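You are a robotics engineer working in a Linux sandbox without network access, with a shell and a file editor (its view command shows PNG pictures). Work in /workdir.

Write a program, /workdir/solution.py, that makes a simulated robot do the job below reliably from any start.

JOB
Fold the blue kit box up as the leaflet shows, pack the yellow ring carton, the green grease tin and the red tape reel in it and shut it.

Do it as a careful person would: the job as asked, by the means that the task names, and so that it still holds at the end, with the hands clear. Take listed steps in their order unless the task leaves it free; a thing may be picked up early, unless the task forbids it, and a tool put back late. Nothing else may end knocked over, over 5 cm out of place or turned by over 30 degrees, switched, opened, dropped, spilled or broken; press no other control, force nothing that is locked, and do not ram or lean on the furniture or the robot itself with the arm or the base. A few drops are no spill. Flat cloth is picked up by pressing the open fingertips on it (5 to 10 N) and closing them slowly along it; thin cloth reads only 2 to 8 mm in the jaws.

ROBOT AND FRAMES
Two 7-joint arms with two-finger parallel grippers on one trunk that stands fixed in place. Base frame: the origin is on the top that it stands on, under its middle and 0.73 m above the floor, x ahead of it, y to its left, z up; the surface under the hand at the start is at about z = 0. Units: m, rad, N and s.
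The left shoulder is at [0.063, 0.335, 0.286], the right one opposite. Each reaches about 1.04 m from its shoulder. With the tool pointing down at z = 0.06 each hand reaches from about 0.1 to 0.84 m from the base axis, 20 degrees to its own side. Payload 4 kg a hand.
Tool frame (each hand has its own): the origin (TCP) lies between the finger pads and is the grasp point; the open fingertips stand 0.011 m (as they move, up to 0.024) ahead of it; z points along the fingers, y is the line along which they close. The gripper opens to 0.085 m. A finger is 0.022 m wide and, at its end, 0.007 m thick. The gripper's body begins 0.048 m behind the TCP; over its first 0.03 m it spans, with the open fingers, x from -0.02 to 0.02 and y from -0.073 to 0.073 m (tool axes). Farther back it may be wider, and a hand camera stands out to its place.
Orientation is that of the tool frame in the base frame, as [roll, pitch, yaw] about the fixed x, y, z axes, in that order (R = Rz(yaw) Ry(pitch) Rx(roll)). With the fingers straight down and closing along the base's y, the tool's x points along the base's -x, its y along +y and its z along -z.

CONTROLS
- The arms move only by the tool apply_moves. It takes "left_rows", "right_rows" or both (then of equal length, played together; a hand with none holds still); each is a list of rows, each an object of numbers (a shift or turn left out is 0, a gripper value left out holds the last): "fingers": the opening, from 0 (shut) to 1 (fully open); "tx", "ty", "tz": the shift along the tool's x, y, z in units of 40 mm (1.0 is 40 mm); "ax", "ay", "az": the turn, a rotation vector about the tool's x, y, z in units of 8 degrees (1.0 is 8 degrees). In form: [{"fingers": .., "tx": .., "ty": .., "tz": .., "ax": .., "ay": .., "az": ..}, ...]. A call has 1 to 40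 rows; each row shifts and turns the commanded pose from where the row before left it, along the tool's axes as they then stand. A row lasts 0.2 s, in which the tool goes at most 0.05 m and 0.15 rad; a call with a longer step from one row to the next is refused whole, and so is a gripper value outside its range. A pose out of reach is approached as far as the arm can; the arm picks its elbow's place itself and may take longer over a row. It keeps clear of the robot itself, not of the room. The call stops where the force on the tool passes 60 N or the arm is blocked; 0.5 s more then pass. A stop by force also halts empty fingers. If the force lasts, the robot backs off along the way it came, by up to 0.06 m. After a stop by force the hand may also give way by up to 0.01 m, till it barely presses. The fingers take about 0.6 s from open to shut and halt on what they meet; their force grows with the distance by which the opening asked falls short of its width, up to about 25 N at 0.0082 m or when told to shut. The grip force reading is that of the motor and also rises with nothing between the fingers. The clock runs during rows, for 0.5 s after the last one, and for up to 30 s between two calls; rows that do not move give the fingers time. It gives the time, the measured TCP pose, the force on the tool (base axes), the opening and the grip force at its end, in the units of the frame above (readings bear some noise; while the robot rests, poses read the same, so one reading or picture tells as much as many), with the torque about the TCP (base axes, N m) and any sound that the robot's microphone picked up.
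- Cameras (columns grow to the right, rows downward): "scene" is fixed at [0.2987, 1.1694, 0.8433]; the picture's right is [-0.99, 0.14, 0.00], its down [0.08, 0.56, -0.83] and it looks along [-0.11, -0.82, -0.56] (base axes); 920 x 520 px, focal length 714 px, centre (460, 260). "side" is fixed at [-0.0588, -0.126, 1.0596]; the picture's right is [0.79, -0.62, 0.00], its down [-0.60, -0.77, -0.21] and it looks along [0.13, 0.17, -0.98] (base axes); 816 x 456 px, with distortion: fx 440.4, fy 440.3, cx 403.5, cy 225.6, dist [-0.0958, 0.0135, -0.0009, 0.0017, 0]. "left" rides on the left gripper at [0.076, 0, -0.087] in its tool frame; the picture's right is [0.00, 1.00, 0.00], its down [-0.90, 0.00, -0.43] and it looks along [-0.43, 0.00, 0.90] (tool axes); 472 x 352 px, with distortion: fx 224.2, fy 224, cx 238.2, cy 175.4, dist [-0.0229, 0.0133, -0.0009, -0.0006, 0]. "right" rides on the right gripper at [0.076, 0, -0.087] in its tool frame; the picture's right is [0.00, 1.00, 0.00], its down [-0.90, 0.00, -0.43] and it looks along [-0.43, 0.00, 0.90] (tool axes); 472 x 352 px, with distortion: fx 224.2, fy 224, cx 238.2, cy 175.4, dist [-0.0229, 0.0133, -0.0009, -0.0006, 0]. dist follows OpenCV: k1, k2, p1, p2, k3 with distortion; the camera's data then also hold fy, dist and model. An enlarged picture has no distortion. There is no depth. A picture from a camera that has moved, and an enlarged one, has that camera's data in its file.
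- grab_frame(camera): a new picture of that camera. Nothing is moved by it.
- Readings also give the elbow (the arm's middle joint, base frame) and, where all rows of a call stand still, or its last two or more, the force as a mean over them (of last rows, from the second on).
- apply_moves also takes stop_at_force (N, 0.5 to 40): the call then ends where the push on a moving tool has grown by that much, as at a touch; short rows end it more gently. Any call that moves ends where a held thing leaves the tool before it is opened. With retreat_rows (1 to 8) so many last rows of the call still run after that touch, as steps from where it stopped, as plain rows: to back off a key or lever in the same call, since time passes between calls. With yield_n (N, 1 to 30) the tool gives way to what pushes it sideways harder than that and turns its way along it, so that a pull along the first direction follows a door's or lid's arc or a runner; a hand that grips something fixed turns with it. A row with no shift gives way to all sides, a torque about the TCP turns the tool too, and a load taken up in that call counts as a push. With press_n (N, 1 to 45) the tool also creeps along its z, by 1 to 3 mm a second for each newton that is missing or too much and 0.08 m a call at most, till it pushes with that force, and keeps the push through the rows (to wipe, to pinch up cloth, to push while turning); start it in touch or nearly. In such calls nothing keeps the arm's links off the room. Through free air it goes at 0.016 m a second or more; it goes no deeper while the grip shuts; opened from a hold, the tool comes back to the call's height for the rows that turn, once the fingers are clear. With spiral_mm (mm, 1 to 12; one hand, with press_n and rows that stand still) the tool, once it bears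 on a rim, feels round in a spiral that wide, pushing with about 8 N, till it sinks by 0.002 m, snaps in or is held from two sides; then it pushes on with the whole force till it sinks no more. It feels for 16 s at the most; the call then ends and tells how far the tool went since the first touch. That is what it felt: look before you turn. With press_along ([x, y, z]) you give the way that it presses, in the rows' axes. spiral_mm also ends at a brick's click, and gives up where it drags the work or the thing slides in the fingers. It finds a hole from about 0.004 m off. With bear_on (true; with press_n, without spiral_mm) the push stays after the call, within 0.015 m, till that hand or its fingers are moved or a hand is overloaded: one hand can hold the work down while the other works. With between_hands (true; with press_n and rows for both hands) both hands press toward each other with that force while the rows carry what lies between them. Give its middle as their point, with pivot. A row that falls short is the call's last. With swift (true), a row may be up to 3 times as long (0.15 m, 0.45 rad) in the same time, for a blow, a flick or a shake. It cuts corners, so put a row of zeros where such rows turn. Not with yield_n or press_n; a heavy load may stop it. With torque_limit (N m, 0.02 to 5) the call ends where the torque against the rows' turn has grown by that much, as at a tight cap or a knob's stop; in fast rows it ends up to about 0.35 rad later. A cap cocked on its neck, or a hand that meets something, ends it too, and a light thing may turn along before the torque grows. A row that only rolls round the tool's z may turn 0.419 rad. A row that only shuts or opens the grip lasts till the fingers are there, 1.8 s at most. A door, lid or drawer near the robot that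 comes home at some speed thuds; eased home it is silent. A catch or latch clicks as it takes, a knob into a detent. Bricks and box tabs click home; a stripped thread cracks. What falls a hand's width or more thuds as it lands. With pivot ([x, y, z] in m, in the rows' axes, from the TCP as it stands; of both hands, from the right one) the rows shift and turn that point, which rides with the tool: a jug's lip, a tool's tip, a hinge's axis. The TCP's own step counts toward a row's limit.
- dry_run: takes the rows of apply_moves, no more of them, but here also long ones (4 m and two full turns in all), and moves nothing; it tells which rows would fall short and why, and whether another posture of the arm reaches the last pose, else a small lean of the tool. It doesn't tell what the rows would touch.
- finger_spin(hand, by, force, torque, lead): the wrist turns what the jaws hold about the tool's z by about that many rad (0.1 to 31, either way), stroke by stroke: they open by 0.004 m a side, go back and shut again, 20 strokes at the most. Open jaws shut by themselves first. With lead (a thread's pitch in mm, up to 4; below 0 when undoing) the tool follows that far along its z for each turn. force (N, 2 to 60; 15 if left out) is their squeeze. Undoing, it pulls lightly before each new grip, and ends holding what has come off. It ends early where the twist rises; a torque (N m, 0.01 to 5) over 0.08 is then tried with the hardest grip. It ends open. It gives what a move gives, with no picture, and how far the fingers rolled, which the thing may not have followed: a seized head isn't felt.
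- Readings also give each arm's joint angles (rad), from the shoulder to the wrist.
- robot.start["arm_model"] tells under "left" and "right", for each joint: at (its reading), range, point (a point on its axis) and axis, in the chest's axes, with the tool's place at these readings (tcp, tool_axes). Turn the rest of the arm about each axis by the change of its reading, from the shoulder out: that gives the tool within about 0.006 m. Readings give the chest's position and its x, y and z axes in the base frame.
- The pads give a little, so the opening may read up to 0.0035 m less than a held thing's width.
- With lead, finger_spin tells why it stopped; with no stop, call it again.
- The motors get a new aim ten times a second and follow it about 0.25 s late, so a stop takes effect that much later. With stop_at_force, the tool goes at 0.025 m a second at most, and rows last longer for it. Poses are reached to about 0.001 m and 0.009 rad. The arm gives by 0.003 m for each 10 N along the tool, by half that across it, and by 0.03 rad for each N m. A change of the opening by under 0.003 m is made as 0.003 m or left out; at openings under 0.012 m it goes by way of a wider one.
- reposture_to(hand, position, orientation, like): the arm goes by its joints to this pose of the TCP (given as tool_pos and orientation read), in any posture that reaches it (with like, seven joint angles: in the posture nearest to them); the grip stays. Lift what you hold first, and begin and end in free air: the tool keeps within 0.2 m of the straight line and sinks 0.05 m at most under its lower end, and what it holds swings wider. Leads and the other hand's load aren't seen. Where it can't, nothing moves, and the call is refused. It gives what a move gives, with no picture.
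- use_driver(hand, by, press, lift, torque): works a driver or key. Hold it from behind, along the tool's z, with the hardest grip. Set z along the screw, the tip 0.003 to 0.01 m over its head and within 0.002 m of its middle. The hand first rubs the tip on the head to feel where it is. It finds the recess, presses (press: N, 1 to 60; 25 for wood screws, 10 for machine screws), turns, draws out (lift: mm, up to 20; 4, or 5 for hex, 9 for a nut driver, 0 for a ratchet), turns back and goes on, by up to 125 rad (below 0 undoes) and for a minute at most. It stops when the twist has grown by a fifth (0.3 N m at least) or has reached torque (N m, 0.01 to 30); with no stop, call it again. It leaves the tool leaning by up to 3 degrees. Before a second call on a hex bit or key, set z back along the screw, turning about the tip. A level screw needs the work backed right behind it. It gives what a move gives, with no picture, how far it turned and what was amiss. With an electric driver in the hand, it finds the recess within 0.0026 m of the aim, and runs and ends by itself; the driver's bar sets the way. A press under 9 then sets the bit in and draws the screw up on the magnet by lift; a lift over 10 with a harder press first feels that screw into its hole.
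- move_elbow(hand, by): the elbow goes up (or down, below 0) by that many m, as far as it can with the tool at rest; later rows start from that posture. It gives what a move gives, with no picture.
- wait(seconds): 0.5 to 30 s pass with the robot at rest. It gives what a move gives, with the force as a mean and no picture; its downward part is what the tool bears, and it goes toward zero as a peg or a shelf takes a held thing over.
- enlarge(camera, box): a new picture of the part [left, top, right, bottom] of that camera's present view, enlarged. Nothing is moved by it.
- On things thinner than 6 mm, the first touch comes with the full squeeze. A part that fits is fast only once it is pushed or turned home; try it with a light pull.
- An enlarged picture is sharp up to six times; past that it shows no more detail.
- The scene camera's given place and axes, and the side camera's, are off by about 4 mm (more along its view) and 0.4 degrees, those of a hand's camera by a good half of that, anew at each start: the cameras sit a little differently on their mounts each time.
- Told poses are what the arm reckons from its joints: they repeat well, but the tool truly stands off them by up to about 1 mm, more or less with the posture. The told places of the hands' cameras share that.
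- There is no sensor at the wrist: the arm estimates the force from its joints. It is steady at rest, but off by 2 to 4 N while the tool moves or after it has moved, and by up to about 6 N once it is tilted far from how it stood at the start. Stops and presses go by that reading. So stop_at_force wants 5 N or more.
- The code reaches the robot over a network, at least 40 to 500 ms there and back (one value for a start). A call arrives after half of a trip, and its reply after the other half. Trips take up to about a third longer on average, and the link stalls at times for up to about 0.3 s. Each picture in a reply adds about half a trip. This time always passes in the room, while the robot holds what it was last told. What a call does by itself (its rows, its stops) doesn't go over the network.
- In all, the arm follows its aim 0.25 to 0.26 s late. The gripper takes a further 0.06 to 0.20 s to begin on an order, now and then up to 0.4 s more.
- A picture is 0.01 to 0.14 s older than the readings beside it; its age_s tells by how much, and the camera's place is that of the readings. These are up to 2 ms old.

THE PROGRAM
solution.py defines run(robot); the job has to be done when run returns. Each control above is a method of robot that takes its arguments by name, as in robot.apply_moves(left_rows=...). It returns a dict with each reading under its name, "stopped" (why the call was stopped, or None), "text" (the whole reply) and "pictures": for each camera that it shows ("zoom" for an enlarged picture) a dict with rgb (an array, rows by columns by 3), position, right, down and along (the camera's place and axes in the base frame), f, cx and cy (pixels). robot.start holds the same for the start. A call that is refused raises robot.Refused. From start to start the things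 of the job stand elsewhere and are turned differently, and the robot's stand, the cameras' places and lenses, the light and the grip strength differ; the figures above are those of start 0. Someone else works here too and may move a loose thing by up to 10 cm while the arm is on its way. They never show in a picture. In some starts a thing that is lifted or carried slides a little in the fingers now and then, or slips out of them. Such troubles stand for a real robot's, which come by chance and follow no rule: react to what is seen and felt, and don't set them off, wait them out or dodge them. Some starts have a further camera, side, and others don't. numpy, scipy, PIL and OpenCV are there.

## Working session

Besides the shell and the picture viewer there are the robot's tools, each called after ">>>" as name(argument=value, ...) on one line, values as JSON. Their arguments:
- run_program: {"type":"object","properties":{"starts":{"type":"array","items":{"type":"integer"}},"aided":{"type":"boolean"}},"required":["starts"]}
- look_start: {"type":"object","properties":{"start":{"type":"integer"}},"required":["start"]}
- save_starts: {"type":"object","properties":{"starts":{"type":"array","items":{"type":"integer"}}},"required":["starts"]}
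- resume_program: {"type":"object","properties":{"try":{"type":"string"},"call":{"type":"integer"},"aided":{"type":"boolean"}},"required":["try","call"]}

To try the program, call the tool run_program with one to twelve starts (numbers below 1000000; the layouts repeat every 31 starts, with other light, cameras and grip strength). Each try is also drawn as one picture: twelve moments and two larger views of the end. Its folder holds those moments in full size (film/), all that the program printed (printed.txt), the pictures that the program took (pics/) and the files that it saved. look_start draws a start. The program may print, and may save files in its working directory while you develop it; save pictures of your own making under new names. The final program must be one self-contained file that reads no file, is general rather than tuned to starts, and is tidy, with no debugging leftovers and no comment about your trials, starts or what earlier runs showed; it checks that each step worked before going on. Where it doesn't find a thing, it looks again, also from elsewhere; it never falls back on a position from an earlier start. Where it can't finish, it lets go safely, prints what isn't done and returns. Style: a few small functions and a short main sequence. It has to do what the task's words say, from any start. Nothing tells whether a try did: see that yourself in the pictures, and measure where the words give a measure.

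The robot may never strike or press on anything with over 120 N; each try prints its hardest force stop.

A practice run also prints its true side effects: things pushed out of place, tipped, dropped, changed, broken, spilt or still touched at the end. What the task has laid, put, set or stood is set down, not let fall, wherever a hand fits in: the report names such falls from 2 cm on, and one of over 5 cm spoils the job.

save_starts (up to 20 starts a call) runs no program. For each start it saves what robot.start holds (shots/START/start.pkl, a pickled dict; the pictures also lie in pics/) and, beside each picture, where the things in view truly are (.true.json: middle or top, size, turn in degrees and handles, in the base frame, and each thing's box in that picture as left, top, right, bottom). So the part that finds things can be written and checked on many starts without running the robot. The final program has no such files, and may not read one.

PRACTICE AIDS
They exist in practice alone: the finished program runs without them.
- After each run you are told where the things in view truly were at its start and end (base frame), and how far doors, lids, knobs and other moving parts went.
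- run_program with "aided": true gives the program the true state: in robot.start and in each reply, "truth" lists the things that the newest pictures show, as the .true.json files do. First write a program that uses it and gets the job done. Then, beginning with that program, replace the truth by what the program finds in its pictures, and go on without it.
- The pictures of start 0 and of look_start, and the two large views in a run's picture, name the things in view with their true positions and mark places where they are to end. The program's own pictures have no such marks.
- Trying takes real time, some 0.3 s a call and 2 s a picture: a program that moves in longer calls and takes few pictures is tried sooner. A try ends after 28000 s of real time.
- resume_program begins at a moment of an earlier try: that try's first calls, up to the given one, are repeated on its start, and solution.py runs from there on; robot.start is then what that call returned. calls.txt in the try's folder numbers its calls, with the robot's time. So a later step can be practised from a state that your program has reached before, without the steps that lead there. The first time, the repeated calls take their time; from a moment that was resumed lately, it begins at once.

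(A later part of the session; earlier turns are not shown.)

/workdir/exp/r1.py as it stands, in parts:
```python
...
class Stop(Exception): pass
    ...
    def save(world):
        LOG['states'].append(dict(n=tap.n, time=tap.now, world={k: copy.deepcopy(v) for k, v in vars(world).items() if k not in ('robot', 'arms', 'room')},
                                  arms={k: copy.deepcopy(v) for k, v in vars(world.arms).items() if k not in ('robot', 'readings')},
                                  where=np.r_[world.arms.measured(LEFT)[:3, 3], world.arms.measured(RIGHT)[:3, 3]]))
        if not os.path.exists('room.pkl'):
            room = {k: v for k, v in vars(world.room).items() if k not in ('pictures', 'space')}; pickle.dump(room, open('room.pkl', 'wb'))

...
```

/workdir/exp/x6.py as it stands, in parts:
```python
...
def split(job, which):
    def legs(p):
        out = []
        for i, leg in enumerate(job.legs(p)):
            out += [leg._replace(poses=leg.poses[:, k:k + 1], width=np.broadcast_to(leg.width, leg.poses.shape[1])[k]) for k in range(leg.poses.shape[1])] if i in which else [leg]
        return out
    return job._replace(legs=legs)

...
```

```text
truly, parts that move: blue kit box left back ear turns from 90 (shut) to 0 (open) degrees: 0 at the start, -37.9 to 90.1 on the way, 89.3 at the end; blue kit box left lid wing turns from 90 (shut) to 0 (open) degrees: 0 at the start, 0 to 162.1 on the way, 96.1 at the end; blue kit box left side turns from 90 (shut) to 0 (open) degrees: 0 at the start, 0 to 146.1 on the way, 89.9 at the end; blue kit box back wall turns from 90 (shut) to 0 (open) degrees: -0 at the start, -0.2 to 90.6 on the way, 86.7 at the end; blue kit box lid turns from 90 (shut) to 0 (open) degrees: 0 at the start, -0.8 to 92.9 on the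 way, 92.9 at the end; blue kit box left front ear turns from 90 (shut) to 0 (open) degrees: 0 at the start, -37.9 to 93.2 on the way, 89.5 at the end; blue kit box lid flap turns from 90 (shut) to 0 (open) degrees: 0 at the start, 0 to 107.4 on the way, 86.2 at the end; blue kit box front wall turns from 90 (shut) to 0 (open) degrees: -0 at the start, -0.1 to 90.8 on the way, 89.2 at the end
The box is folded, packed and shut.

start 224: the program ran to its end; ended at 745 s after 349 calls; force stops 0; side effects: none; picture: runs/126_start224/film.png
truly, at the start (base frame, m): blue kit box middle [0.246, -0.23, 0.002], turned -128.0 degrees; yellow ring carton middle [0.014, -0.212, 0.009], turned -115.0 degrees; blue kit box inside top [0.248, -0.231, 0.003], turned -128.0 degrees; green grease tin middle [0.476, -0.517, 0.009], turned -178.0 degrees; red tape reel middle [0.577, -0.588, 0.009], turned -39.0 degrees; leaflet middle [0.426, -0.027, 0.133], turned -43.0 degrees; blue kit box left side middle [0.309, -0.15, 0.002], turned to 0.0 degrees (shut 90.0, open 0.0); blue kit box left front ear middle [0.227, -0.088, 0.002], turned to 0.0 degrees (shut 90.0, open 0.0); blue kit box left back ear middle [0.388, -0.212, 0.002], turned to 0.0 degrees (shut 90.0, open 0.0); blue kit box right lid wing middle [0.348, -0.425, 0.002], turned to 0.0 degrees (shut 90.0, open 0.0); blue kit box lid flap middle [0.474, -0.407, 0.002], turned to 0.0 degrees (shut 90.0, open 0.0); blue kit box lid middle [0.402, -0.351, 0.002], turned to 0.0 degrees (shut 90.0, open 0.0); blue kit box right back ear middle [0.264, -0.371, 0.002], turned to 0.0 degrees (shut 90.0, open 0.0); blue kit box front wall middle [0.166, -0.168, 0.002], turned to -0.0 degrees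 (shut 90.0, open 0.0); blue kit box left lid wing middle [0.461, -0.28, 0.002], turned to 0.0 degrees (shut 90.0, open 0.0); blue kit box back wall middle [0.326, -0.292, 0.002], turned to -0.0 degrees (shut 90.0, open 0.0)
truly, at the end (base frame, m): blue kit box middle [0.282, -0.275, 0.002], turned -132.0 degrees; blue kit box inside top [0.284, -0.276, 0.003], turned -132.0 degrees; red tape reel middle [0.239, -0.294, 0.012], turned -89.0 degrees; leaflet middle [0.426, -0.027, 0.133], turned -43.0 degrees
truly, parts that move: blue kit box left side turns from 90 (shut) to 0 (open) degrees: 0 at the start, 0 to 147.6 on the way, 89.5 at the end; blue kit box left front ear turns from 90 (shut) to 0 (open) degrees: 0 at the start, -36.5 to 93.3 on the way, 89.5 at the end; blue kit box left back ear turns from 90 (shut) to 0 (open) degrees: 0 at the start, -36.5 to 90 on the way, 89.2 at the end; blue kit box right lid wing turns from 90 (shut) to 0 (open) degrees: 0 at the start, 0 to 168 on the way, 96.9 at the end; blue kit box lid flap turns from 90 (shut) to 0 (open) degrees: 0 at the start, 0 to 103.4 on the way, 85.8 at the end; blue kit box lid turns from 90 (shut) to 0 (open) degrees: 0 at the start, -0.5 to 93.4 on the way, 93.4 at the end; blue kit box right back ear turns from 90 (shut) to 0 (open) degrees: 0 at the start, -44.6 to 90 on the way, 89.2 at the end; blue kit box front wall turns from 90 (shut) to 0 (open) degrees: -0 at the start, -0.1 to 90.8 on the way, 89.2 at the end
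The box is folded, packed and shut.

start 225: the program ran to its end; ended at 702 s after 348 calls; force stops 0; side effects: none; picture: runs/126_start225/film.png
truly, at the start (base frame, m): blue kit box middle [0.214, 0.049, 0.002], turned -172.0 degrees; yellow ring carton middle [0.186, 0.325, 0.009], turned 36.0 degrees; blue kit box inside top [0.214, 0.047, 0.003], turned -172.0 degrees; green grease tin middle [0.176, -0.363, 0.009], turned 133.0 degrees; red tape reel middle [0.038, -0.222, 0.009], turned 64.0 degrees; leaflet middle [0.511, -0.101, 0.133], turned -90.0 degrees; blue kit box left side middle [0.314, 0.063, 0.002], turned to 0.0 degrees (shut 90.0, open 0.0); blue kit box left front ear middle [0.3, 0.164, 0.002], turned to 0.0 degrees (shut 90.0, open 0.0); blue kit box lid flap middle [0.253, -0.237, 0.002], turned to 0.0 degrees (shut 90.0, open 0.0); blue kit box left back ear middle [0.327, -0.037, 0.002], turned to 0.0 degrees (shut 90.0, open 0.0); blue kit box left lid wing middle [0.332, -0.137, 0.002], turned to 0.0 degrees (shut 90.0, open 0.0); blue kit box lid middle [0.241, -0.147, 0.002], turned to 0.0 degrees (shut 90.0, open 0.0); blue kit box front wall middle [0.2, 0.149, 0.002], turned to -0.0 degrees (shut 90.0, open 0.0); blue kit box wall top middle [0.197, 0.172, 0.002], turned to 0.0 degrees (shut 90.0, open 0.0); blue kit box inner wall middle [0.194, 0.194, 0.002], turned to 0.0 degrees (shut 90.0, open 0.0); blue kit box back wall middle [0.228, -0.052, 0.002], turned to -0.0 degrees (shut 90.0, open 0.0)
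truly, at the end (base frame, m): blue kit box middle [0.287, -0.056, 0.002], turned 169.0 degrees; yellow ring carton middle [0.277, -0.095, 0.012], turned -11.0 degrees; blue kit box inside top [0.286, -0.058, 0.003], turned 169.0 degrees; red tape reel middle [0.251, -0.022, 0.012], turned -35.0 degrees; leaflet middle [0.511, -0.101, 0.133], turned -90.0 degrees; white wheel adapter middle [0.295, 0.6, 0.03], turned -20.0 degrees; blue kit box left back ear middle [0.33, -0.145, 0.021], turned to 89.3 degrees (shut 90.0, open 0.0); blue kit box back wall middle [0.271, -0.138, 0.021], turned to 86.7 degrees (shut 90.0, open 0.0); blue kit box left lid wing middle [0.36, -0.075, 0.026], turned to 96.2 degrees (shut 90.0, open 0.0); blue kit box left side middle [0.367, -0.072, 0.021], turned to 90.0 degrees (shut 90.0, open 0.0)
truly, parts that move: blue kit box left side turns from 90 (shut) to 0 (open) degrees: 0 at the start, 0 to 151.5 on the way, 90 at the end; blue kit box left front ear turns from 90 (shut) to 0 (open) degrees: 0 at the start, -43.9 to 93.5 on the way, 89.5 at the end; blue kit box lid flap turns from 90 (shut) to 0 (open) degrees: 0 at the start, 0 to 107.7 on the way, 86.2 at the end; blue kit box left back ear turns from 90 (shut) to 0 (open) degrees: 0 at the start, -43.8 to 90 on the way, 89.3 at the end; blue kit box left lid wing turns from 90 (shut) to 0 (open) degrees: 0 at the start, 0 to 165.2 on the way, 96.2 at the end; blue kit box lid turns from 90 (shut) to 0 (open) degrees: 0 at the start, -0.4 to 92.9 on the way, 92.9 at the end; blue kit box front wall turns from 90 (shut) to 0 (open) degrees: -0 at the start, -0 to 90.8 on the way, 89.3 at the end; blue kit box wall top turns from 90 (shut) to 0 (open) degrees: 0 at the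 start, 0 to 95.1 on the way, 94.4 at the end
The box is folded, packed and shut.

start 226: the program ran to its end; ended at 762 s after 329 calls; force stops 0; side effects: none; picture: runs/126_start226/film.png
truly, at the start (base frame, m): blue kit box middle [0.326, -0.297, 0.002], turned -107.0 degrees; yellow ring carton middle [0.057, -0.175, 0.009], turned -28.0 degrees; blue kit box inside top [0.328, -0.297, 0.003], turned -107.0 degrees; green grease tin middle [0.556, -0.514, 0.009], turned -82.0 degrees; red tape reel middle [0.366, -0.577, 0.009], turned -142.0 degrees; leaflet middle [0.45, -0.026, 0.133], turned -37.0 degrees; blue kit box right back ear middle [0.394, -0.422, 0.002], turned to 0.0 degrees (shut 90.0, open 0.0); blue kit box right lid wing middle [0.492, -0.442, 0.002], turned to 0.0 degrees (shut 90.0, open 0.0); blue kit box right side middle [0.297, -0.394, 0.002], turned to 0.0 degrees (shut 90.0, open 0.0); blue kit box back wall middle [0.423, -0.326, 0.002], turned to -0.0 degrees (shut 90.0, open 0.0); blue kit box lid middle [0.515, -0.353, 0.002], turned to 0.0 degrees (shut 90.0, open 0.0); blue kit box left back ear middle [0.451, -0.229, 0.002], turned to 0.0 degrees (shut 90.0, open 0.0); blue kit box left side middle [0.355, -0.2, 0.002], turned to 0.0 degrees (shut 90.0, open 0.0); blue kit box right front ear middle [0.199, -0.364, 0.002], turned to 0.0 degrees (shut 90.0, open 0.0); blue kit box lid flap middle [0.603, -0.379, 0.002], turned to 0.0 degrees (shut 90.0, open 0.0); blue kit box left lid wing middle [0.544, -0.266, 0.002], turned to 0.0 degrees (shut 90.0, open 0.0)
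truly, at the end (base frame, m): blue kit box middle [0.306, -0.233, 0.002], turned -137.0 degrees; yellow ring carton middle [0.334, -0.264, 0.012], turned 43.0 degrees; blue kit box inside top [0.307, -0.234, 0.003], turned -137.0 degrees; green grease tin middle [0.311, -0.198, 0.012], turned -95.0 degrees; red tape reel middle [0.265, -0.242, 0.012], turned -69.0 degrees; leaflet middle [0.45, -0.026, 0.133], turned -37.0 degrees
truly, parts that move: blue kit box right back ear turns from 90 (shut) to 0 (open) degrees: 0 at the start, -72 to 90.1 on the way, 89.3 at the end; blue kit box right lid wing turns from 90 (shut) to 0 (open) degrees: 0 at the start, 0 to 169.1 on the way, 96.9 at the end; blue kit box right side turns from 90 (shut) to 0 (open) degrees: 0 at the start, 0 to 159.4 on the way, 89.8 at the end; blue kit box back wall turns from 90 (shut) to 0 (open) degrees: -0 at the start, -0.2 to 90.6 on the way, 86.8 at the end; blue kit box lid turns from 90 (shut) to 0 (open) degrees: 0 at the start, -0.6 to 93.3 on the way, 93.3 at the end; blue kit box left back ear turns from 90 (shut) to 0 (open) degrees: 0 at the start, -41.5 to 91.5 on the way, 89.2 at the end; blue kit box left side turns from 90 (shut) to 0 (open) degrees: 0 at the start, 0 to 146.6 on the way, 89.7 at the end; blue kit box right front ear turns from 90 (shut) to 0 (open) degrees: 0 at the start, -72 to 92.8 on the way, 89.5 at the end
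The box is folded, packed and shut.

start 227: the program ran to its end; ended at 859 s after 420 calls; force stops 0; side effects: none; picture: runs/126_start227/film.png
truly, at the start (base frame, m): blue kit box middle [0.138, 0.168, 0.002], turned 6.0 degrees; yellow ring carton middle [0.131, -0.155, 0.009], turned 42.0 degrees; blue kit box inside top [0.137, 0.17, 0.003], turned 6.0 degrees; green grease tin middle [0.247, 0.491, 0.009], turned -49.0 degrees; red tape reel middle [0.133, 0.536, 0.009], turned -20.0 degrees; blue kit box right front ear middle [0.249, 0.077, 0.002], turned to 0.0 degrees (shut 90.0, open 0.0); blue kit box right side middle [0.238, 0.179, 0.002], turned to 0.0 degrees (shut 90.0, open 0.0); blue kit box inner wall middle [0.154, 0.022, 0.002], turned to 0.0 degrees (shut 90.0, open 0.0); blue kit box wall top middle [0.151, 0.044, 0.002], turned to 0.0 degrees (shut 90.0, open 0.0); blue kit box front wall middle [0.149, 0.067, 0.002], turned to -0.0 degrees (shut 90.0, open 0.0); blue kit box right back ear middle [0.227, 0.279, 0.002], turned to 0.0 degrees (shut 90.0, open 0.0); blue kit box right lid wing middle [0.207, 0.377, 0.002], turned to 0.0 degrees (shut 90.0, open 0.0); blue kit box left front ear middle [0.049, 0.055, 0.002], turned to 0.0 degrees (shut 90.0, open 0.0); blue kit box back wall middle [0.126, 0.268, 0.002], turned to -0.0 degrees (shut 90.0, open 0.0); blue kit box lid flap middle [0.105, 0.455, 0.002], turned to 0.0 degrees (shut 90.0, open 0.0); blue kit box left side middle [0.037, 0.157, 0.002], turned to 0.0 degrees (shut 90.0, open 0.0)
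truly, at the end (base frame, m): blue kit box middle [0.228, 0.254, 0.002], turned 2.0 degrees; yellow ring carton middle [0.227, 0.292, 0.012], turned 2.0 degrees; blue kit box inside top [0.227, 0.256, 0.003], turned 2.0 degrees; green grease tin middle [0.201, 0.234, 0.012], turned -126.0 degrees; red tape reel middle [0.262, 0.238, 0.012], turned -167.0 degrees; blue kit box right back ear middle [0.284, 0.334, 0.021], turned to 89.2 degrees (shut 90.0, open 0.0); blue kit box right lid wing middle [0.304, 0.261, 0.026], turned to 93.0 degrees (shut 90.0, open 0.0); blue kit box right side middle [0.309, 0.257, 0.021], turned to 89.4 degrees (shut 90.0, open 0.0); blue kit box back wall middle [0.225, 0.336, 0.021], turned to 86.8 degrees (shut 90.0, open 0.0); blue kit box lid middle [0.227, 0.261, 0.04], turned to 93.3 degrees (shut 90.0, open 0.0); blue kit box left back ear middle [0.166, 0.33, 0.021], turned to 89.3 degrees (shut 90.0, open 0.0); blue kit box wall top middle [0.23, 0.175, 0.04], turned to 93.1 degrees (shut 90.0, open 0.0); blue kit box right front ear middle [0.288, 0.177, 0.021], turned to 89.5 degrees (shut 90.0, open 0.0); blue kit box lid flap middle [0.23, 0.184, 0.025], turned to 85.9 degrees (shut 90.0, open 0.0); blue kit box left lid wing middle [0.152, 0.256, 0.026], turned to 96.4 degrees (shut 90.0, open 0.0); blue kit box inner wall middle [0.23, 0.179, 0.021], turned to 85.8 degrees (shut 90.0, open 0.0)
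truly, parts that move: blue kit box right front ear turns from 90 (shut) to 0 (open) degrees: 0 at the start, -41.8 to 91.1 on the way, 89.5 at the end; blue kit box right side turns from 90 (shut) to 0 (open) degrees: 0 at the start, 0 to 148.3 on the way, 89.4 at the end; blue kit box inner wall turns from 90 (shut) to 0 (open) degrees: 0 at the start, 0 to 100.9 on the way, 85.8 at the end; blue kit box wall top turns from 90 (shut) to 0 (open) degrees: 0 at the start, 0 to 93.7 on the way, 93.1 at the end; blue kit box front wall turns from 90 (shut) to 0 (open) degrees: -0 at the start, -0 to 90.8 on the way, 89.2 at the end; blue kit box right back ear turns from 90 (shut) to 0 (open) degrees: 0 at the start, -41.8 to 90.1 on the way, 89.2 at the end; blue kit box right lid wing turns from 90 (shut) to 0 (open) degrees: 0 at the start, 0 to 162.4 on the way, 93 at the end; blue kit box left front ear turns from 90 (shut) to 0 (open) degrees: 0 at the start, -41 to 91.1 on the way, 89.5 at the end
Trouble: the edge has slipped off the pad
The box is folded, packed and shut.

start 228: the program ran to its end; ended at 818 s after 395 calls; force stops 0; side effects: none; picture: runs/126_start228/film.png
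truly, at the start (base frame, m): blue kit box middle [0.229, 0.183, 0.002], turned 165.0 degrees; yellow ring carton middle [0.18, 0.537, 0.009], turned 111.0 degrees; blue kit box inside top [0.229, 0.181, 0.003], turned 165.0 degrees; green grease tin middle [0.291, -0.16, 0.009], turned -126.0 degrees; red tape reel middle [0.099, -0.174, 0.009], turned 41.0 degrees; blue kit box left back ear middle [0.3, 0.059, 0.002], turned to 0.0 degrees (shut 90.0, open 0.0); blue kit box left lid wing middle [0.266, -0.034, 0.002], turned to 0.0 degrees (shut 90.0, open 0.0); blue kit box left side middle [0.327, 0.156, 0.002], turned to 0.0 degrees (shut 90.0, open 0.0); leaflet middle [0.503, 0.247, 0.133], turned -87.0 degrees; blue kit box back wall middle [0.203, 0.085, 0.002], turned to -0.0 degrees (shut 90.0, open 0.0); blue kit box lid middle [0.178, -0.007, 0.002], turned to 0.0 degrees (shut 90.0, open 0.0); blue kit box left front ear middle [0.354, 0.255, 0.002], turned to 0.0 degrees (shut 90.0, open 0.0); white wheel adapter middle [0.295, 0.8, 0.03], turned -20.0 degrees; blue kit box lid flap middle [0.154, -0.096, 0.002], turned to 0.0 degrees (shut 90.0, open 0.0); blue kit box front wall middle [0.256, 0.281, 0.002], turned to -0.0 degrees (shut 90.0, open 0.0); blue kit box right back ear middle [0.106, 0.112, 0.002], turned to 0.0 degrees (shut 90.0, open 0.0)
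truly, at the end (base frame, m): blue kit box middle [0.285, 0.195, 0.002], turned -173.0 degrees; yellow ring carton middle [0.29, 0.156, 0.012], turned -173.0 degrees; blue kit box inside top [0.285, 0.193, 0.003], turned -173.0 degrees; red tape reel middle [0.25, 0.211, 0.012], turned 80.0 degrees; leaflet middle [0.503, 0.247, 0.133], turned -87.0 degrees; blue kit box wall top middle [0.276, 0.273, 0.04], turned to 93.6 degrees (shut 90.0, open 0.0); blue kit box left front ear middle [0.333, 0.279, 0.021], turned to 89.5 degrees (shut 90.0, open 0.0); blue kit box front wall middle [0.275, 0.276, 0.021], turned to 89.2 degrees (shut 90.0, open 0.0); blue kit box lid flap middle [0.277, 0.264, 0.026], turned to 86.0 degrees (shut 90.0, open 0.0); blue kit box inner wall middle [0.276, 0.269, 0.021], turned to 85.4 degrees (shut 90.0, open 0.0); blue kit box right front ear middle [0.219, 0.266, 0.02], turned to 89.5 degrees (shut 90.0, open 0.0)
truly, parts that move: blue kit box left back ear turns from 90 (shut) to 0 (open) degrees: 0 at the start, -38 to 90.1 on the way, 89.2 at the end; blue kit box left lid wing turns from 90 (shut) to 0 (open) degrees: 0 at the start, 0 to 165.5 on the way, 94.6 at the end; blue kit box left side turns from 90 (shut) to 0 (open) degrees: 0 at the start, 0 to 144.3 on the way, 89.7 at the end; blue kit box back wall turns from 90 (shut) to 0 (open) degrees: -0 at the start, -0.3 to 90.7 on the way, 86.7 at the end; blue kit box lid turns from 90 (shut) to 0 (open) degrees: 0 at the start, -0.4 to 93.1 on the way, 93.1 at the end; blue kit box left front ear turns from 90 (shut) to 0 (open) degrees: 0 at the start, -38 to 90.1 on the way, 89.5 at the end; blue kit box lid flap turns from 90 (shut) to 0 (open) degrees: 0 at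 the start, 0 to 102.2 on the way, 86 at the end; blue kit box front wall turns from 90 (shut) to 0 (open) degrees: -0 at the start, -0 to 90.7 on the way, 89.2 at the end
The box is folded, packed and shut.
```

```bash
cd /workdir && ls runs/126_start219 runs/126_start219/film && cat mont.py
```

```text
runs/126_start219:
calls.txt
film
film.png
pics
printed.txt
solution.py

runs/126_start219/film:
00_0s.png
01_33s.png
02_67s.png
03_104s.png
04_170s.png
05_256s.png
06_317s.png
07_446s.png
08_621s.png
09_816s.png
10_907s.png
11_1028s.png
import sys,glob
from PIL import Image,ImageDraw
# usage: mont.py out cols width files...
out,cols,w=sys.argv[1],int(sys.argv[2]),int(sys.argv[3]); fs=sys.argv[4:]
ims=[Image.open(f).convert('RGB') for f in fs]
h=max(int(i.height*w/i.width) for i in ims)
W=Image.new('RGB',(cols*w,h*((len(ims)+cols-1)//cols)))
for k,(i,f) in enumerate(zip(ims,fs)):
    i=i.resize((w,int(i.height*w/i.width)),Image.LANCZOS); ImageDraw.Draw(i).text((3,3),f.split('/')[-1][:-4],fill=(255,255,0)); W.paste(i,((k%cols)*w,(k//cols)*h))
W.save(out)
```

View /workdir/runs/126_start219/film.png

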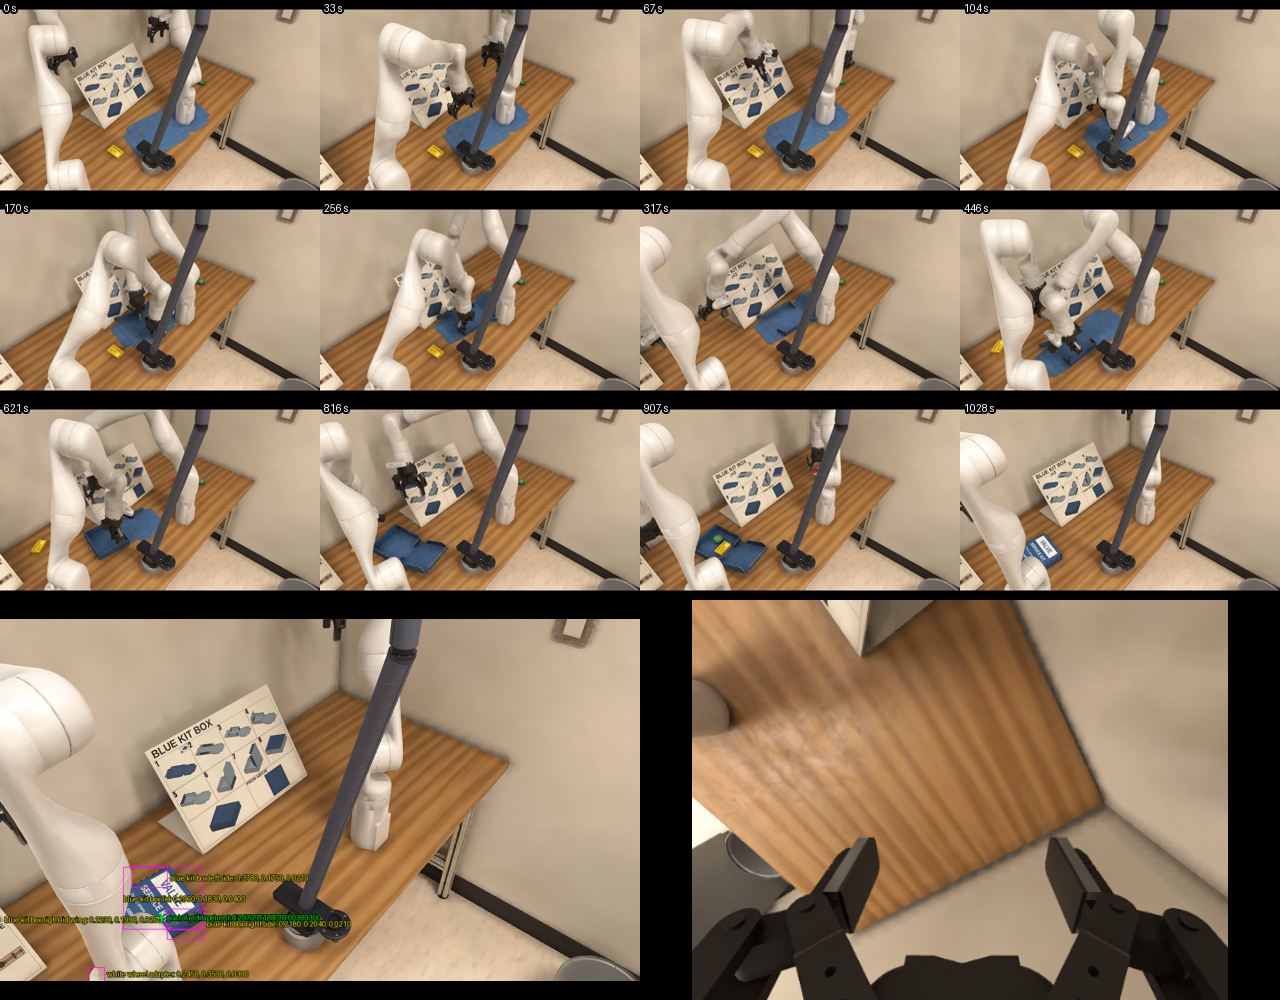

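```bash
cd /workdir && ls runs/126_start219/pics | tail -30 | tr '\n' ' '; echo; tail -45 runs/126_start219/calls.txt | cut -c1-150; cat src/dev.py; cat exp/r1.py
```

```text
463_right.json 463_right.png 468_left.json 468_left.png 469_right.json 469_right.png 474_left.json 474_left.png 475_right.json 475_right.png 477_left.json 477_left.png 478_right.json 478_right.png 484_left.json 484_left.png 485_right.json 485_right.png 495_left.json 495_left.png 496_right.json 496_right.png 502_left.json 502_left.png 503_right.json 503_right.png 504_left.json 504_left.png 505_right.json 505_right.png 
416 916.2 s grab_frame
417 916.6 s grab_frame
418 918.9 s apply_moves
419 920.9 s apply_moves
420 922.6 s apply_moves
421 925.4 s apply_moves
422 925.6 s grab_frame
423 926.0 s grab_frame
424 937.9 s apply_moves
425 940.3 s apply_moves
426 943.5 s apply_moves
427 945.0 s apply_moves
428 945.3 s grab_frame
429 945.6 s grab_frame
430 953.1 s apply_moves
431 953.3 s grab_frame
432 953.7 s grab_frame
433 960.0 s apply_moves
434 962.9 s apply_moves
435 965.4 s reposture_to
436 967.0 s apply_moves
437 967.2 s grab_frame
438 967.5 s grab_frame
439 976.5 s apply_moves
440 985.5 s apply_moves
441 989.0 s apply_moves
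442 991.1 s apply_moves
443 994.8 s apply_moves
444 996.2 s apply_moves
445 997.3 s apply_moves
446 998.4 s apply_moves
447 1001.9 s apply_moves
448 1002.2 s grab_frame
449 1002.5 s grab_frame
450 1006.9 s apply_moves
451 1010.0 s apply_moves
452 1012.3 s apply_moves
453 1014.4 s reposture_to
454 1014.7 s grab_frame
455 1015.0 s grab_frame
456 1015.3 s grab_frame
457 1015.7 s grab_frame
458 1021.5 s apply_moves
459 1024.4 s apply_moves
460 1027.8 s reposture_to


# ================================================================ development only
import pickle, time, os
np.set_printoptions(precision=1, suppress=True, linewidth=200)


class Tap:
    """Wraps the robot: keeps the truth, and the pictures with their readings."""
    def __init__(self, robot):
        self.r, self.start, self.Refused = robot, robot.start, robot.Refused
        self.truth, self.n, self.shots, self.now = {}, 0, [], 0
        self.note(robot.start)

    def note(self, reply):
        self.now = reply.get('time', self.now)
        for t in reply.get('truth') or []:
            self.truth[t['name'].replace('blue kit box ', '')] = dict(t, at=self.now)
        return reply

    def __getattr__(self, name):
        def call(**k):
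            self.n += 1
            return self.note(getattr(self.r, name)(**k))
        return call
import glob, copy
OVERRIDE, LIMIT, UNTIL, TALK = False, 4, None, True
ORIGINAL = NO_SIDE = False
class Stop(Exception): pass
LOG = {'pics': [], 'looks': [], 'states': []}
short = lambda n: ''.join(w[0] for w in n.split())


def truth_box(tap, values, since):
    v = values.copy(); fresh = []
    b = tap.truth.get('blue kit box')
    if b and b['at'] >= since:
        v[:3] = b['centre'][0] * 1000, b['centre'][1] * 1000, values[2] + wrap(b['yaw'] - values[2]); fresh += [0, 1, 2]
    for i, n in enumerate(HINGES):
        t = tap.truth.get(n)
        if t and t['at'] >= since: v[3 + i] = t['now']; fresh.append(3 + i)
    return v, fresh


def dump():
    pickle.dump(LOG, open('log.pkl', 'wb'))


def instrument(tap):
    G = globals()
    picture0, locate0, item0, perform0, arrange0 = World.picture, locate_box, locate_item, perform, arrange

    def picture(self, camera, reply=None):
        first = reply is not None
        reply = reply or self.arms.call('grab_frame', camera=camera)
        pic = picture0(self, camera, reply)
        pic.index, pic.time = len(LOG['pics']), tap.now
        LOG['pics'].append(dict(camera=camera, first=first, balls=pic.robot_balls, mount=self.mounts[camera], time=tap.now,
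                                data={k: v for k, v in reply['pictures'][camera].items() if k != 'rgb'}))
        return pic
    World.picture = picture

    play0 = Arms.play
    def play(self, steps, carrying=False, **k):
        try: play0(self, steps, carrying, **k)
        except Trouble:
            import sys; f = sys._getframe(1); names = []
            while f and f.f_code.co_name not in ('perf', 'work'):
                names.append(f.f_code.co_name + (str(f.f_locals.get('index', '')) if f.f_code.co_name == 'perform' else '')); f = f.f_back
            print(f" <{tap.n} {'<'.join(names[:3])}", *[f"{HANDS[s][0]}{self.measured(s)[:3, 3].round().astype(int).tolist()}F{self.reading(s, 'ft_force').round().astype(int).tolist()}".replace(' ', '') for s in HANDS], end='>')
            raise
    Arms.play = play

    settle0 = Arms.settle
    def settle(self):
        d = [length(1000 * self.reading(s, "elbow") - elbow_place(joints(self.pose[s], s), s)) for s in HANDS]
        m = [apart(self.pose[s], self.measured(s)) for s in HANDS]
        LOG.setdefault('drift', []).append((tap.n, d, m))
        if max(d) > 110 or np.max(m) > 8: print(f' (drift {max(d):.0f} short {np.max(m):.0f} @{tap.n})', end='')
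        settle0(self)
    Arms.settle = settle

    def locate(world, pictures, guess=None, unsure=(), hinges=False):
        prior = world.box.copy()
        ok = locate0(world, pictures, guess, unsure, hinges)
        true, fresh = truth_box(tap, world.box, pictures[0].time - 0.01)
        LOG['looks'].append(dict(kind='box', pics=[p.index for p in pictures], prior=prior, unsure=list(unsure), fit=world.box.copy(), ok=ok and ok.share, true=true, fresh=fresh, job=LOG.get('job')))
        names = ['x', 'y', 'yaw'] + [short(n) for n in HINGES]
        err = true - world.box
        bad = [f'{names[i]} {world.box[i]:.0f}/{true[i]:.0f}' for i in fresh if abs(err[i]) > (3 if i < 2 else 1.5 if i == 2 else 7) and names[i] not in ('wt', 'iw') and not (names[i].endswith('e') and true[i] < 0)]
        LOG['lost'] = 0 if ok else LOG.get('lost', 0) + 1
        if LOG['lost'] > 40: print('STOP lost'); raise Stop
        if (bad or not ok) and TALK and LOG['lost'] < 3: print(' !' + ('' if ok else 'LOST'), ','.join(bad[:4]), end=';')
        if unsure and ok: print('>' + ','.join(f'{true[3 + HINGES.index(n)]:.0f}' for n in unsure if n in list(unsure)[:1] or not n.endswith('ear')), f'mv{length(true[:2] - prior[:2]):.0f}' * int(length(true[:2] - prior[:2]) > 5), f'clicks{world.arms.clicks}' * ('front wall' in unsure), end='')
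        if OVERRIDE and fresh:
            if abs(err[:2]).max() > 3 or abs(err[2]) > 1.5: world.box[:3] = true[:3]
            world.box[3:] = np.where(abs(err[3:]) > 7, true[3:], world.box[3:])
            return ok or Fit(world.box, 1, dict.fromkeys(PANELS, 9), {})
        return ok
    G['locate_box'] = locate

    def locate_it(world, pictures, name, reach=130):
        prior = world.item_pose(name)
        ok = item0(world, pictures, name, reach)
        t = tap.truth.get(ITEMS[name].colour + ' ' + name); t = t if t and t['at'] >= pictures[0].time - 0.01 else None
        LOG['looks'].append(dict(kind='item', name=name, pics=[p.index for p in pictures], prior=prior, reach=reach, fit=world.item_pose(name), ok=ok, true=t, packed=name in world.packed, box=world.box.copy()))
        if t:
            true = place(t['centre'][0] * 1000, t['centre'][1] * 1000, t['yaw']); d = length(true[:2, 3] - world.item_pose(name)[:2, 3])
            if TALK and (d > (4 if reach < 100 else 15) and ok or not ok and reach < 100): print(' !', name, 'seen' if ok else 'unseen', f'off {d:.0f}', end='; ')
            if OVERRIDE and reach < 100 and (d > 3 or not ok) and length(true[:2, 3] - prior[:2, 3]) < reach:
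                old = spot_of(prior)[2]; world.put(name, place(*true[:2, 3], old + wrap(2 * (t['yaw'] - old)) / 2 * (not ITEMS[name].round))); return True
        return ok
    G['locate_item'] = locate_it

    def perf(world, job, c):
        LOG['job'] = job.name; save(world)
        if world.tries[job.name] >= (14 if job.name.startswith('move') else LIMIT) or UNTIL and job.name.startswith(UNTIL): print('STOP before', job.name, [int(a) for a in world.box[3:]]); raise Stop
        print(f"[{tap.n}] {short(job.name[9:]) if job.name.startswith('fold') else job.name.split()[0] + ' ' * bool(job.held) + (job.held or '').split(' ')[-1]} {'RL'[int(c.side[0, 0]) > 0]}{c.cost:.0f}/{c.slack:.0f}", end=''); t0 = tap.n
        LOG.setdefault('choices', []).append((tap.n, tap.now, job.name, {k: float(v[0, 0]) for k, v in vars(c).items() if np.shape(v) == (1, 1)}, world.box.copy()))
        try: perform0(world, job, c)
        except Trouble as e: print(' ', end=''); raise
        finally:
            dump()
            for k, t in tap.truth.items():
                if k in PANELS or any(w in k for w in ('kit box', 'inside', *ITEMS)) or 'centre' not in t: continue
                old = LOG.setdefault('others', {}).setdefault(k, t['centre']); d = 1000 * length(np.subtract(old, t['centre']))
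                if d > 1.5: print(f' *{k} moved {d:.0f}*', end=''); LOG['others'][k] = t['centre']
        print(end=' ')
    G['perform'] = perf

    def save(world):
        LOG['states'].append(dict(n=tap.n, time=tap.now, world={k: copy.deepcopy(v) for k, v in vars(world).items() if k not in ('robot', 'arms', 'room')},
                                  arms={k: copy.deepcopy(v) for k, v in vars(world.arms).items() if k not in ('robot', 'readings')},
                                  where=np.r_[world.arms.measured(LEFT)[:3, 3], world.arms.measured(RIGHT)[:3, 3]]))
        if not os.path.exists('room.pkl'):
            room = {k: v for k, v in vars(world.room).items() if k not in ('pictures', 'space')}; pickle.dump(room, open('room.pkl', 'wb'))

    def arr(world, *a, **k):
        save(world); return arrange0(world, *a, **k)
    G['arrange'] = arr


def load_room(folder):
    room = Room.__new__(Room); vars(room).update(pickle.load(open(folder + '/room.pkl', 'rb')))
    room.space = signed_distance(np.arange(0, 800, room.STEP) < room.heights[..., None], room.STEP)
    return room


def restore(tap):
    if 'left_tool_pos' not in tap.start: tap.start = dict(tap.start, **tap.wait(seconds=0.5))
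    tap.start.setdefault('pictures', {})
    world = World(tap); where = np.r_[world.arms.measured(LEFT)[:3, 3], world.arms.measured(RIGHT)[:3, 3]]
    for f in sorted(glob.glob('/workdir/runs/*/log.pkl'))[::-1]:
        if 'from' in pickle.load(open(f, 'rb')) and ORIGINAL: continue
        for s in pickle.load(open(f, 'rb'))['states']:
            if abs(s['time'] - tap.start['time']) < 30 and abs(s['where'] - where).max() < 1.5:
                vars(world).update(s['world']); world.tries = Counter({k: 1 for k in world.tries if k.startswith('fold')}); vars(world.arms).update(s['arms']); world.room = load_room(os.path.dirname(f)); tap.n = s['n']; LOG['from'] = (os.path.dirname(f).split('/')[-1], s['n'])
                return world
    raise Exception('no state')


run0 = run


def run(robot):
    tap = Tap(robot); instrument(tap)
    if NO_SIDE and robot.start.get('time', 1) == 0 and (NO_SIDE is True or int(robot.start['left_tool_pos'][0] * 1e4) % 2): print('NOSIDE', end=' '); tap.start = dict(tap.start, pictures={k: v for k, v in tap.start['pictures'].items() if k != 'side'})
    LOG['others'] = {k: t['centre'] for k, t in tap.truth.items() if 'centre' in t}
    if robot.start.get('time', 1) > 0:
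        world = restore(tap); G = globals(); G['World'] = lambda r: world; G['survey'] = lambda w: None
    try: run0(tap)
    except Stop: pass
    finally: dump(); print(f'end {tap.now:.0f}s cpu {time.process_time():.0f}')
```

```bash
cd /workdir && cat runs/126_start219/pics/505_right.json | head -c 900; echo; cat > verify.py <<'EOF'
import sys,glob,json,numpy as np,cv2
from PIL import Image,ImageDraw
# usage: verify.py out folder:x:y ...   crops round the box's true end place: last view of the packed box, and the shut box
tiles=[]
for a in sys.argv[2:]:
    f,x,y=a.split(':'); P=np.array([float(x),float(y),0.025])
    pics=sorted(glob.glob(f'runs/{f}/pics/*.png'),key=lambda s:int(s.split('/')[-1].split('_')[0]))
    def view(p):
        try: d=json.load(open(p[:-4]+'.json'))
        except Exception: return None
        v=P-np.array(d['position']); z=v@d['along']
        if z<0.08: return None
        u=d['cx']+d['f']*(v@d['right'])/z; w=d['cy']+d['f']*(v@d['down'])/z; r=d['f']*0.135/z
        im=Image.open(p).convert('RGB')
        if not(0<u<im.width and 0<w<im.height): return None
        return im.crop((int(u-r),int(w-r),int(u+r),int(w+r))).resize((260,260),Image.LANCZOS),r
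    def counts(im):
        h=cv2.cvtColor(np.array(im),cv2.COLOR_RGB2HSV).astype(int); H,S,V=h[...,0],h[...,1],h[...,2]
        c=h[60:200,60:200]; Hc,Sc,Vc=c[...,0],c[...,1],c[...,2]
        return [((Hc>20)&(Hc<35)&(Sc>150)&(Vc>90)).sum(),((Hc>45)&(Hc<85)&(Sc>90)&(Vc>40)).sum(),(((Hc<5)|(Hc>172))&(Sc>130)&(Vc>60)).sum()],((H>95)&(H<125)&(S>50)).sum()
    vs=[(p,view(p)) for p in pics[-40:] if 'left' in p or 'right' in p]; vs=[(p,v[0],v[1]) for p,v in vs if v]
    packed=[v for v in vs if min(counts(v[1])[0])>60]
    a_=max(packed[-4:],key=lambda v:min(counts(v[1])[0])) if packed else None
    last=[v for v in vs if v[0] in pics[-4:]]
    b_=max(last,key=lambda v:counts(v[1])[1]) if last else None
    for v in (a_,b_):
        im=v[1] if v else Image.new('RGB',(260,260))
        ImageDraw.Draw(im).text((3,3),f.split('start')[1]+' '+(v[0].split('/')[-1][:-4] if v else 'none'),fill=(255,255,0)); tiles.append(im)
W=Image.new('RGB',(6*260,260*((len(tiles)+5)//6)))
for k,t in enumerate(tiles): W.paste(t,(k%6*260,k//6*260))
W.save(sys.argv[1])
EOF
python verify.py v126.png 126_start217:0.288:0.36 126_start218:0.316:-0.344 126_start219:0.298:0.19 126_start220:0.289:-0.288 126_start221:0.303:0.038 126_start222:0.278:-0.283 126_start223:0.297:0.139 126_start224:0.282:-0.275 126_start225:0.287:-0.056 126_start226:0.306:-0.233 126_start227:0.228:0.254 126_start228:0.285:0.195
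```

```text
{"position": [0.3656, 0.1382, 0.3291], "right": [0.9214, -0.383, 0.067], "down": [-0.3886, -0.9025, 0.186], "along": [-0.0108, -0.1973, -0.9803], "f": 224.2, "cx": 238.2, "cy": 175.4, "fy": 224.0, "dist": [-0.0229, 0.0133, -0.0009, -0.0006, 0], "model": "radial", "age_s": 0.036}
```

View /workdir/v126.png

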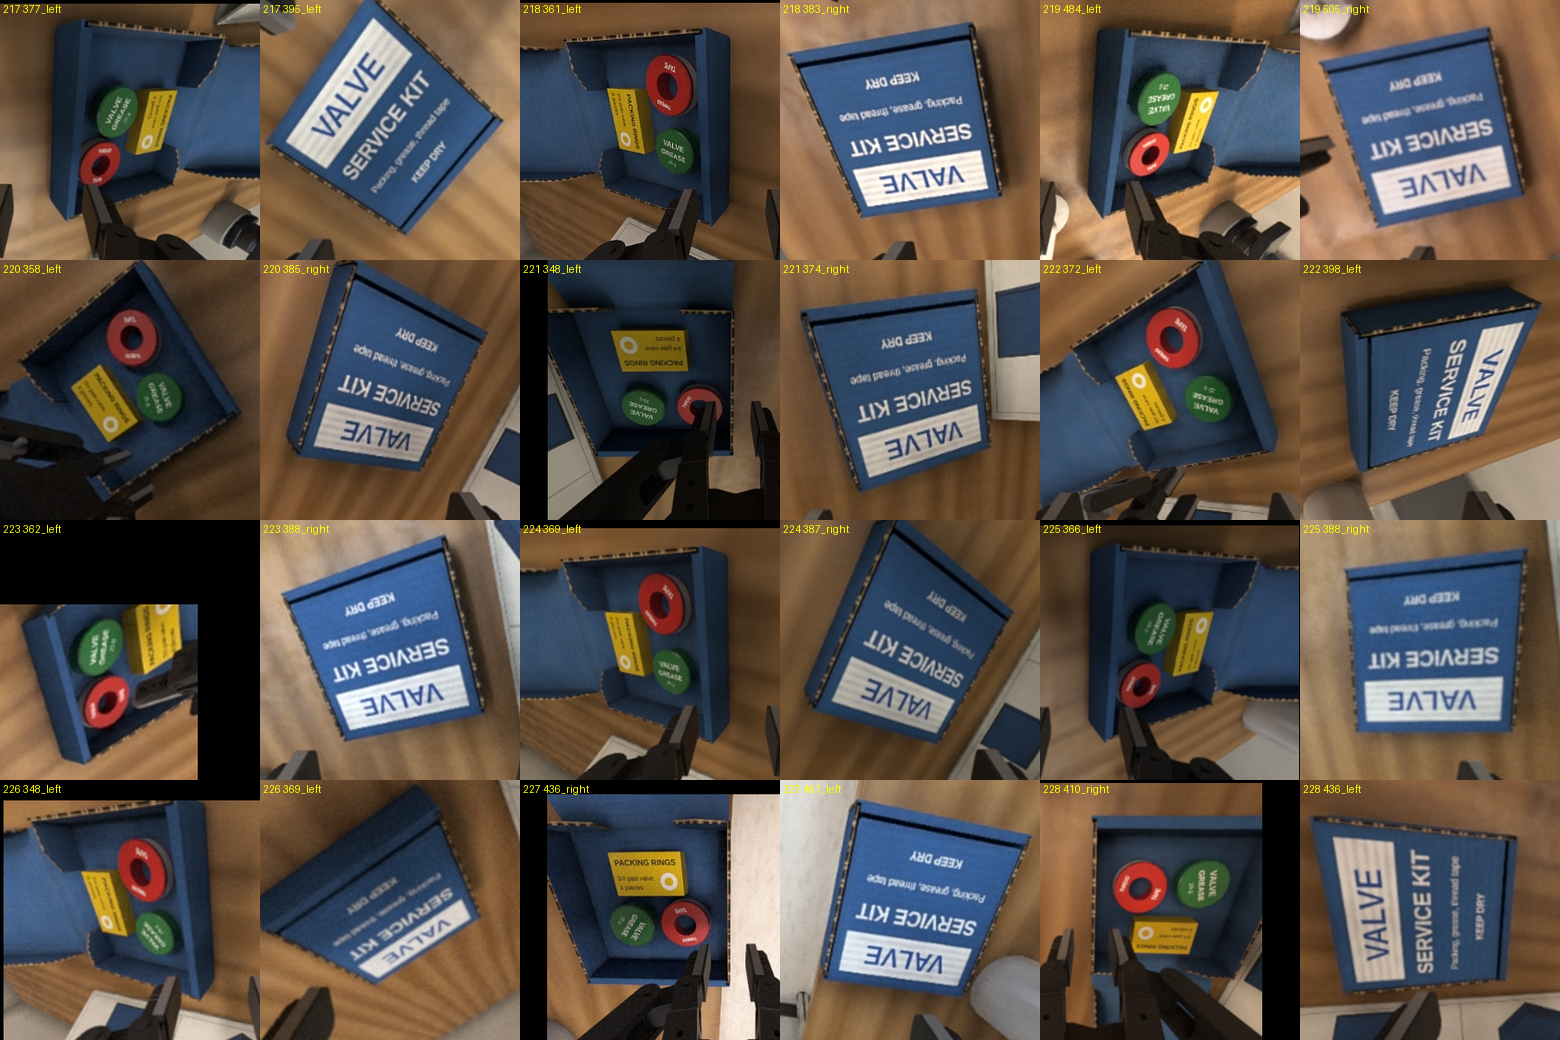

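```bash
cd /workdir && cat exp/half.py; cat mk2; ./mk2 exp/r1.py && tail -3 solution.py
```

```text
NO_SIDE='half'
#!/bin/sh
cd /workdir; cat src/a_geom.py src/b_vision.py src/c_motion.py $(ls src/d_*.py src/e_*.py 2>/dev/null) src/dev.py "$@" > solution.py
    try: run0(tap)
    except Stop: pass
    finally: dump(); print(f'end {tap.now:.0f}s cpu {time.process_time():.0f}')
```

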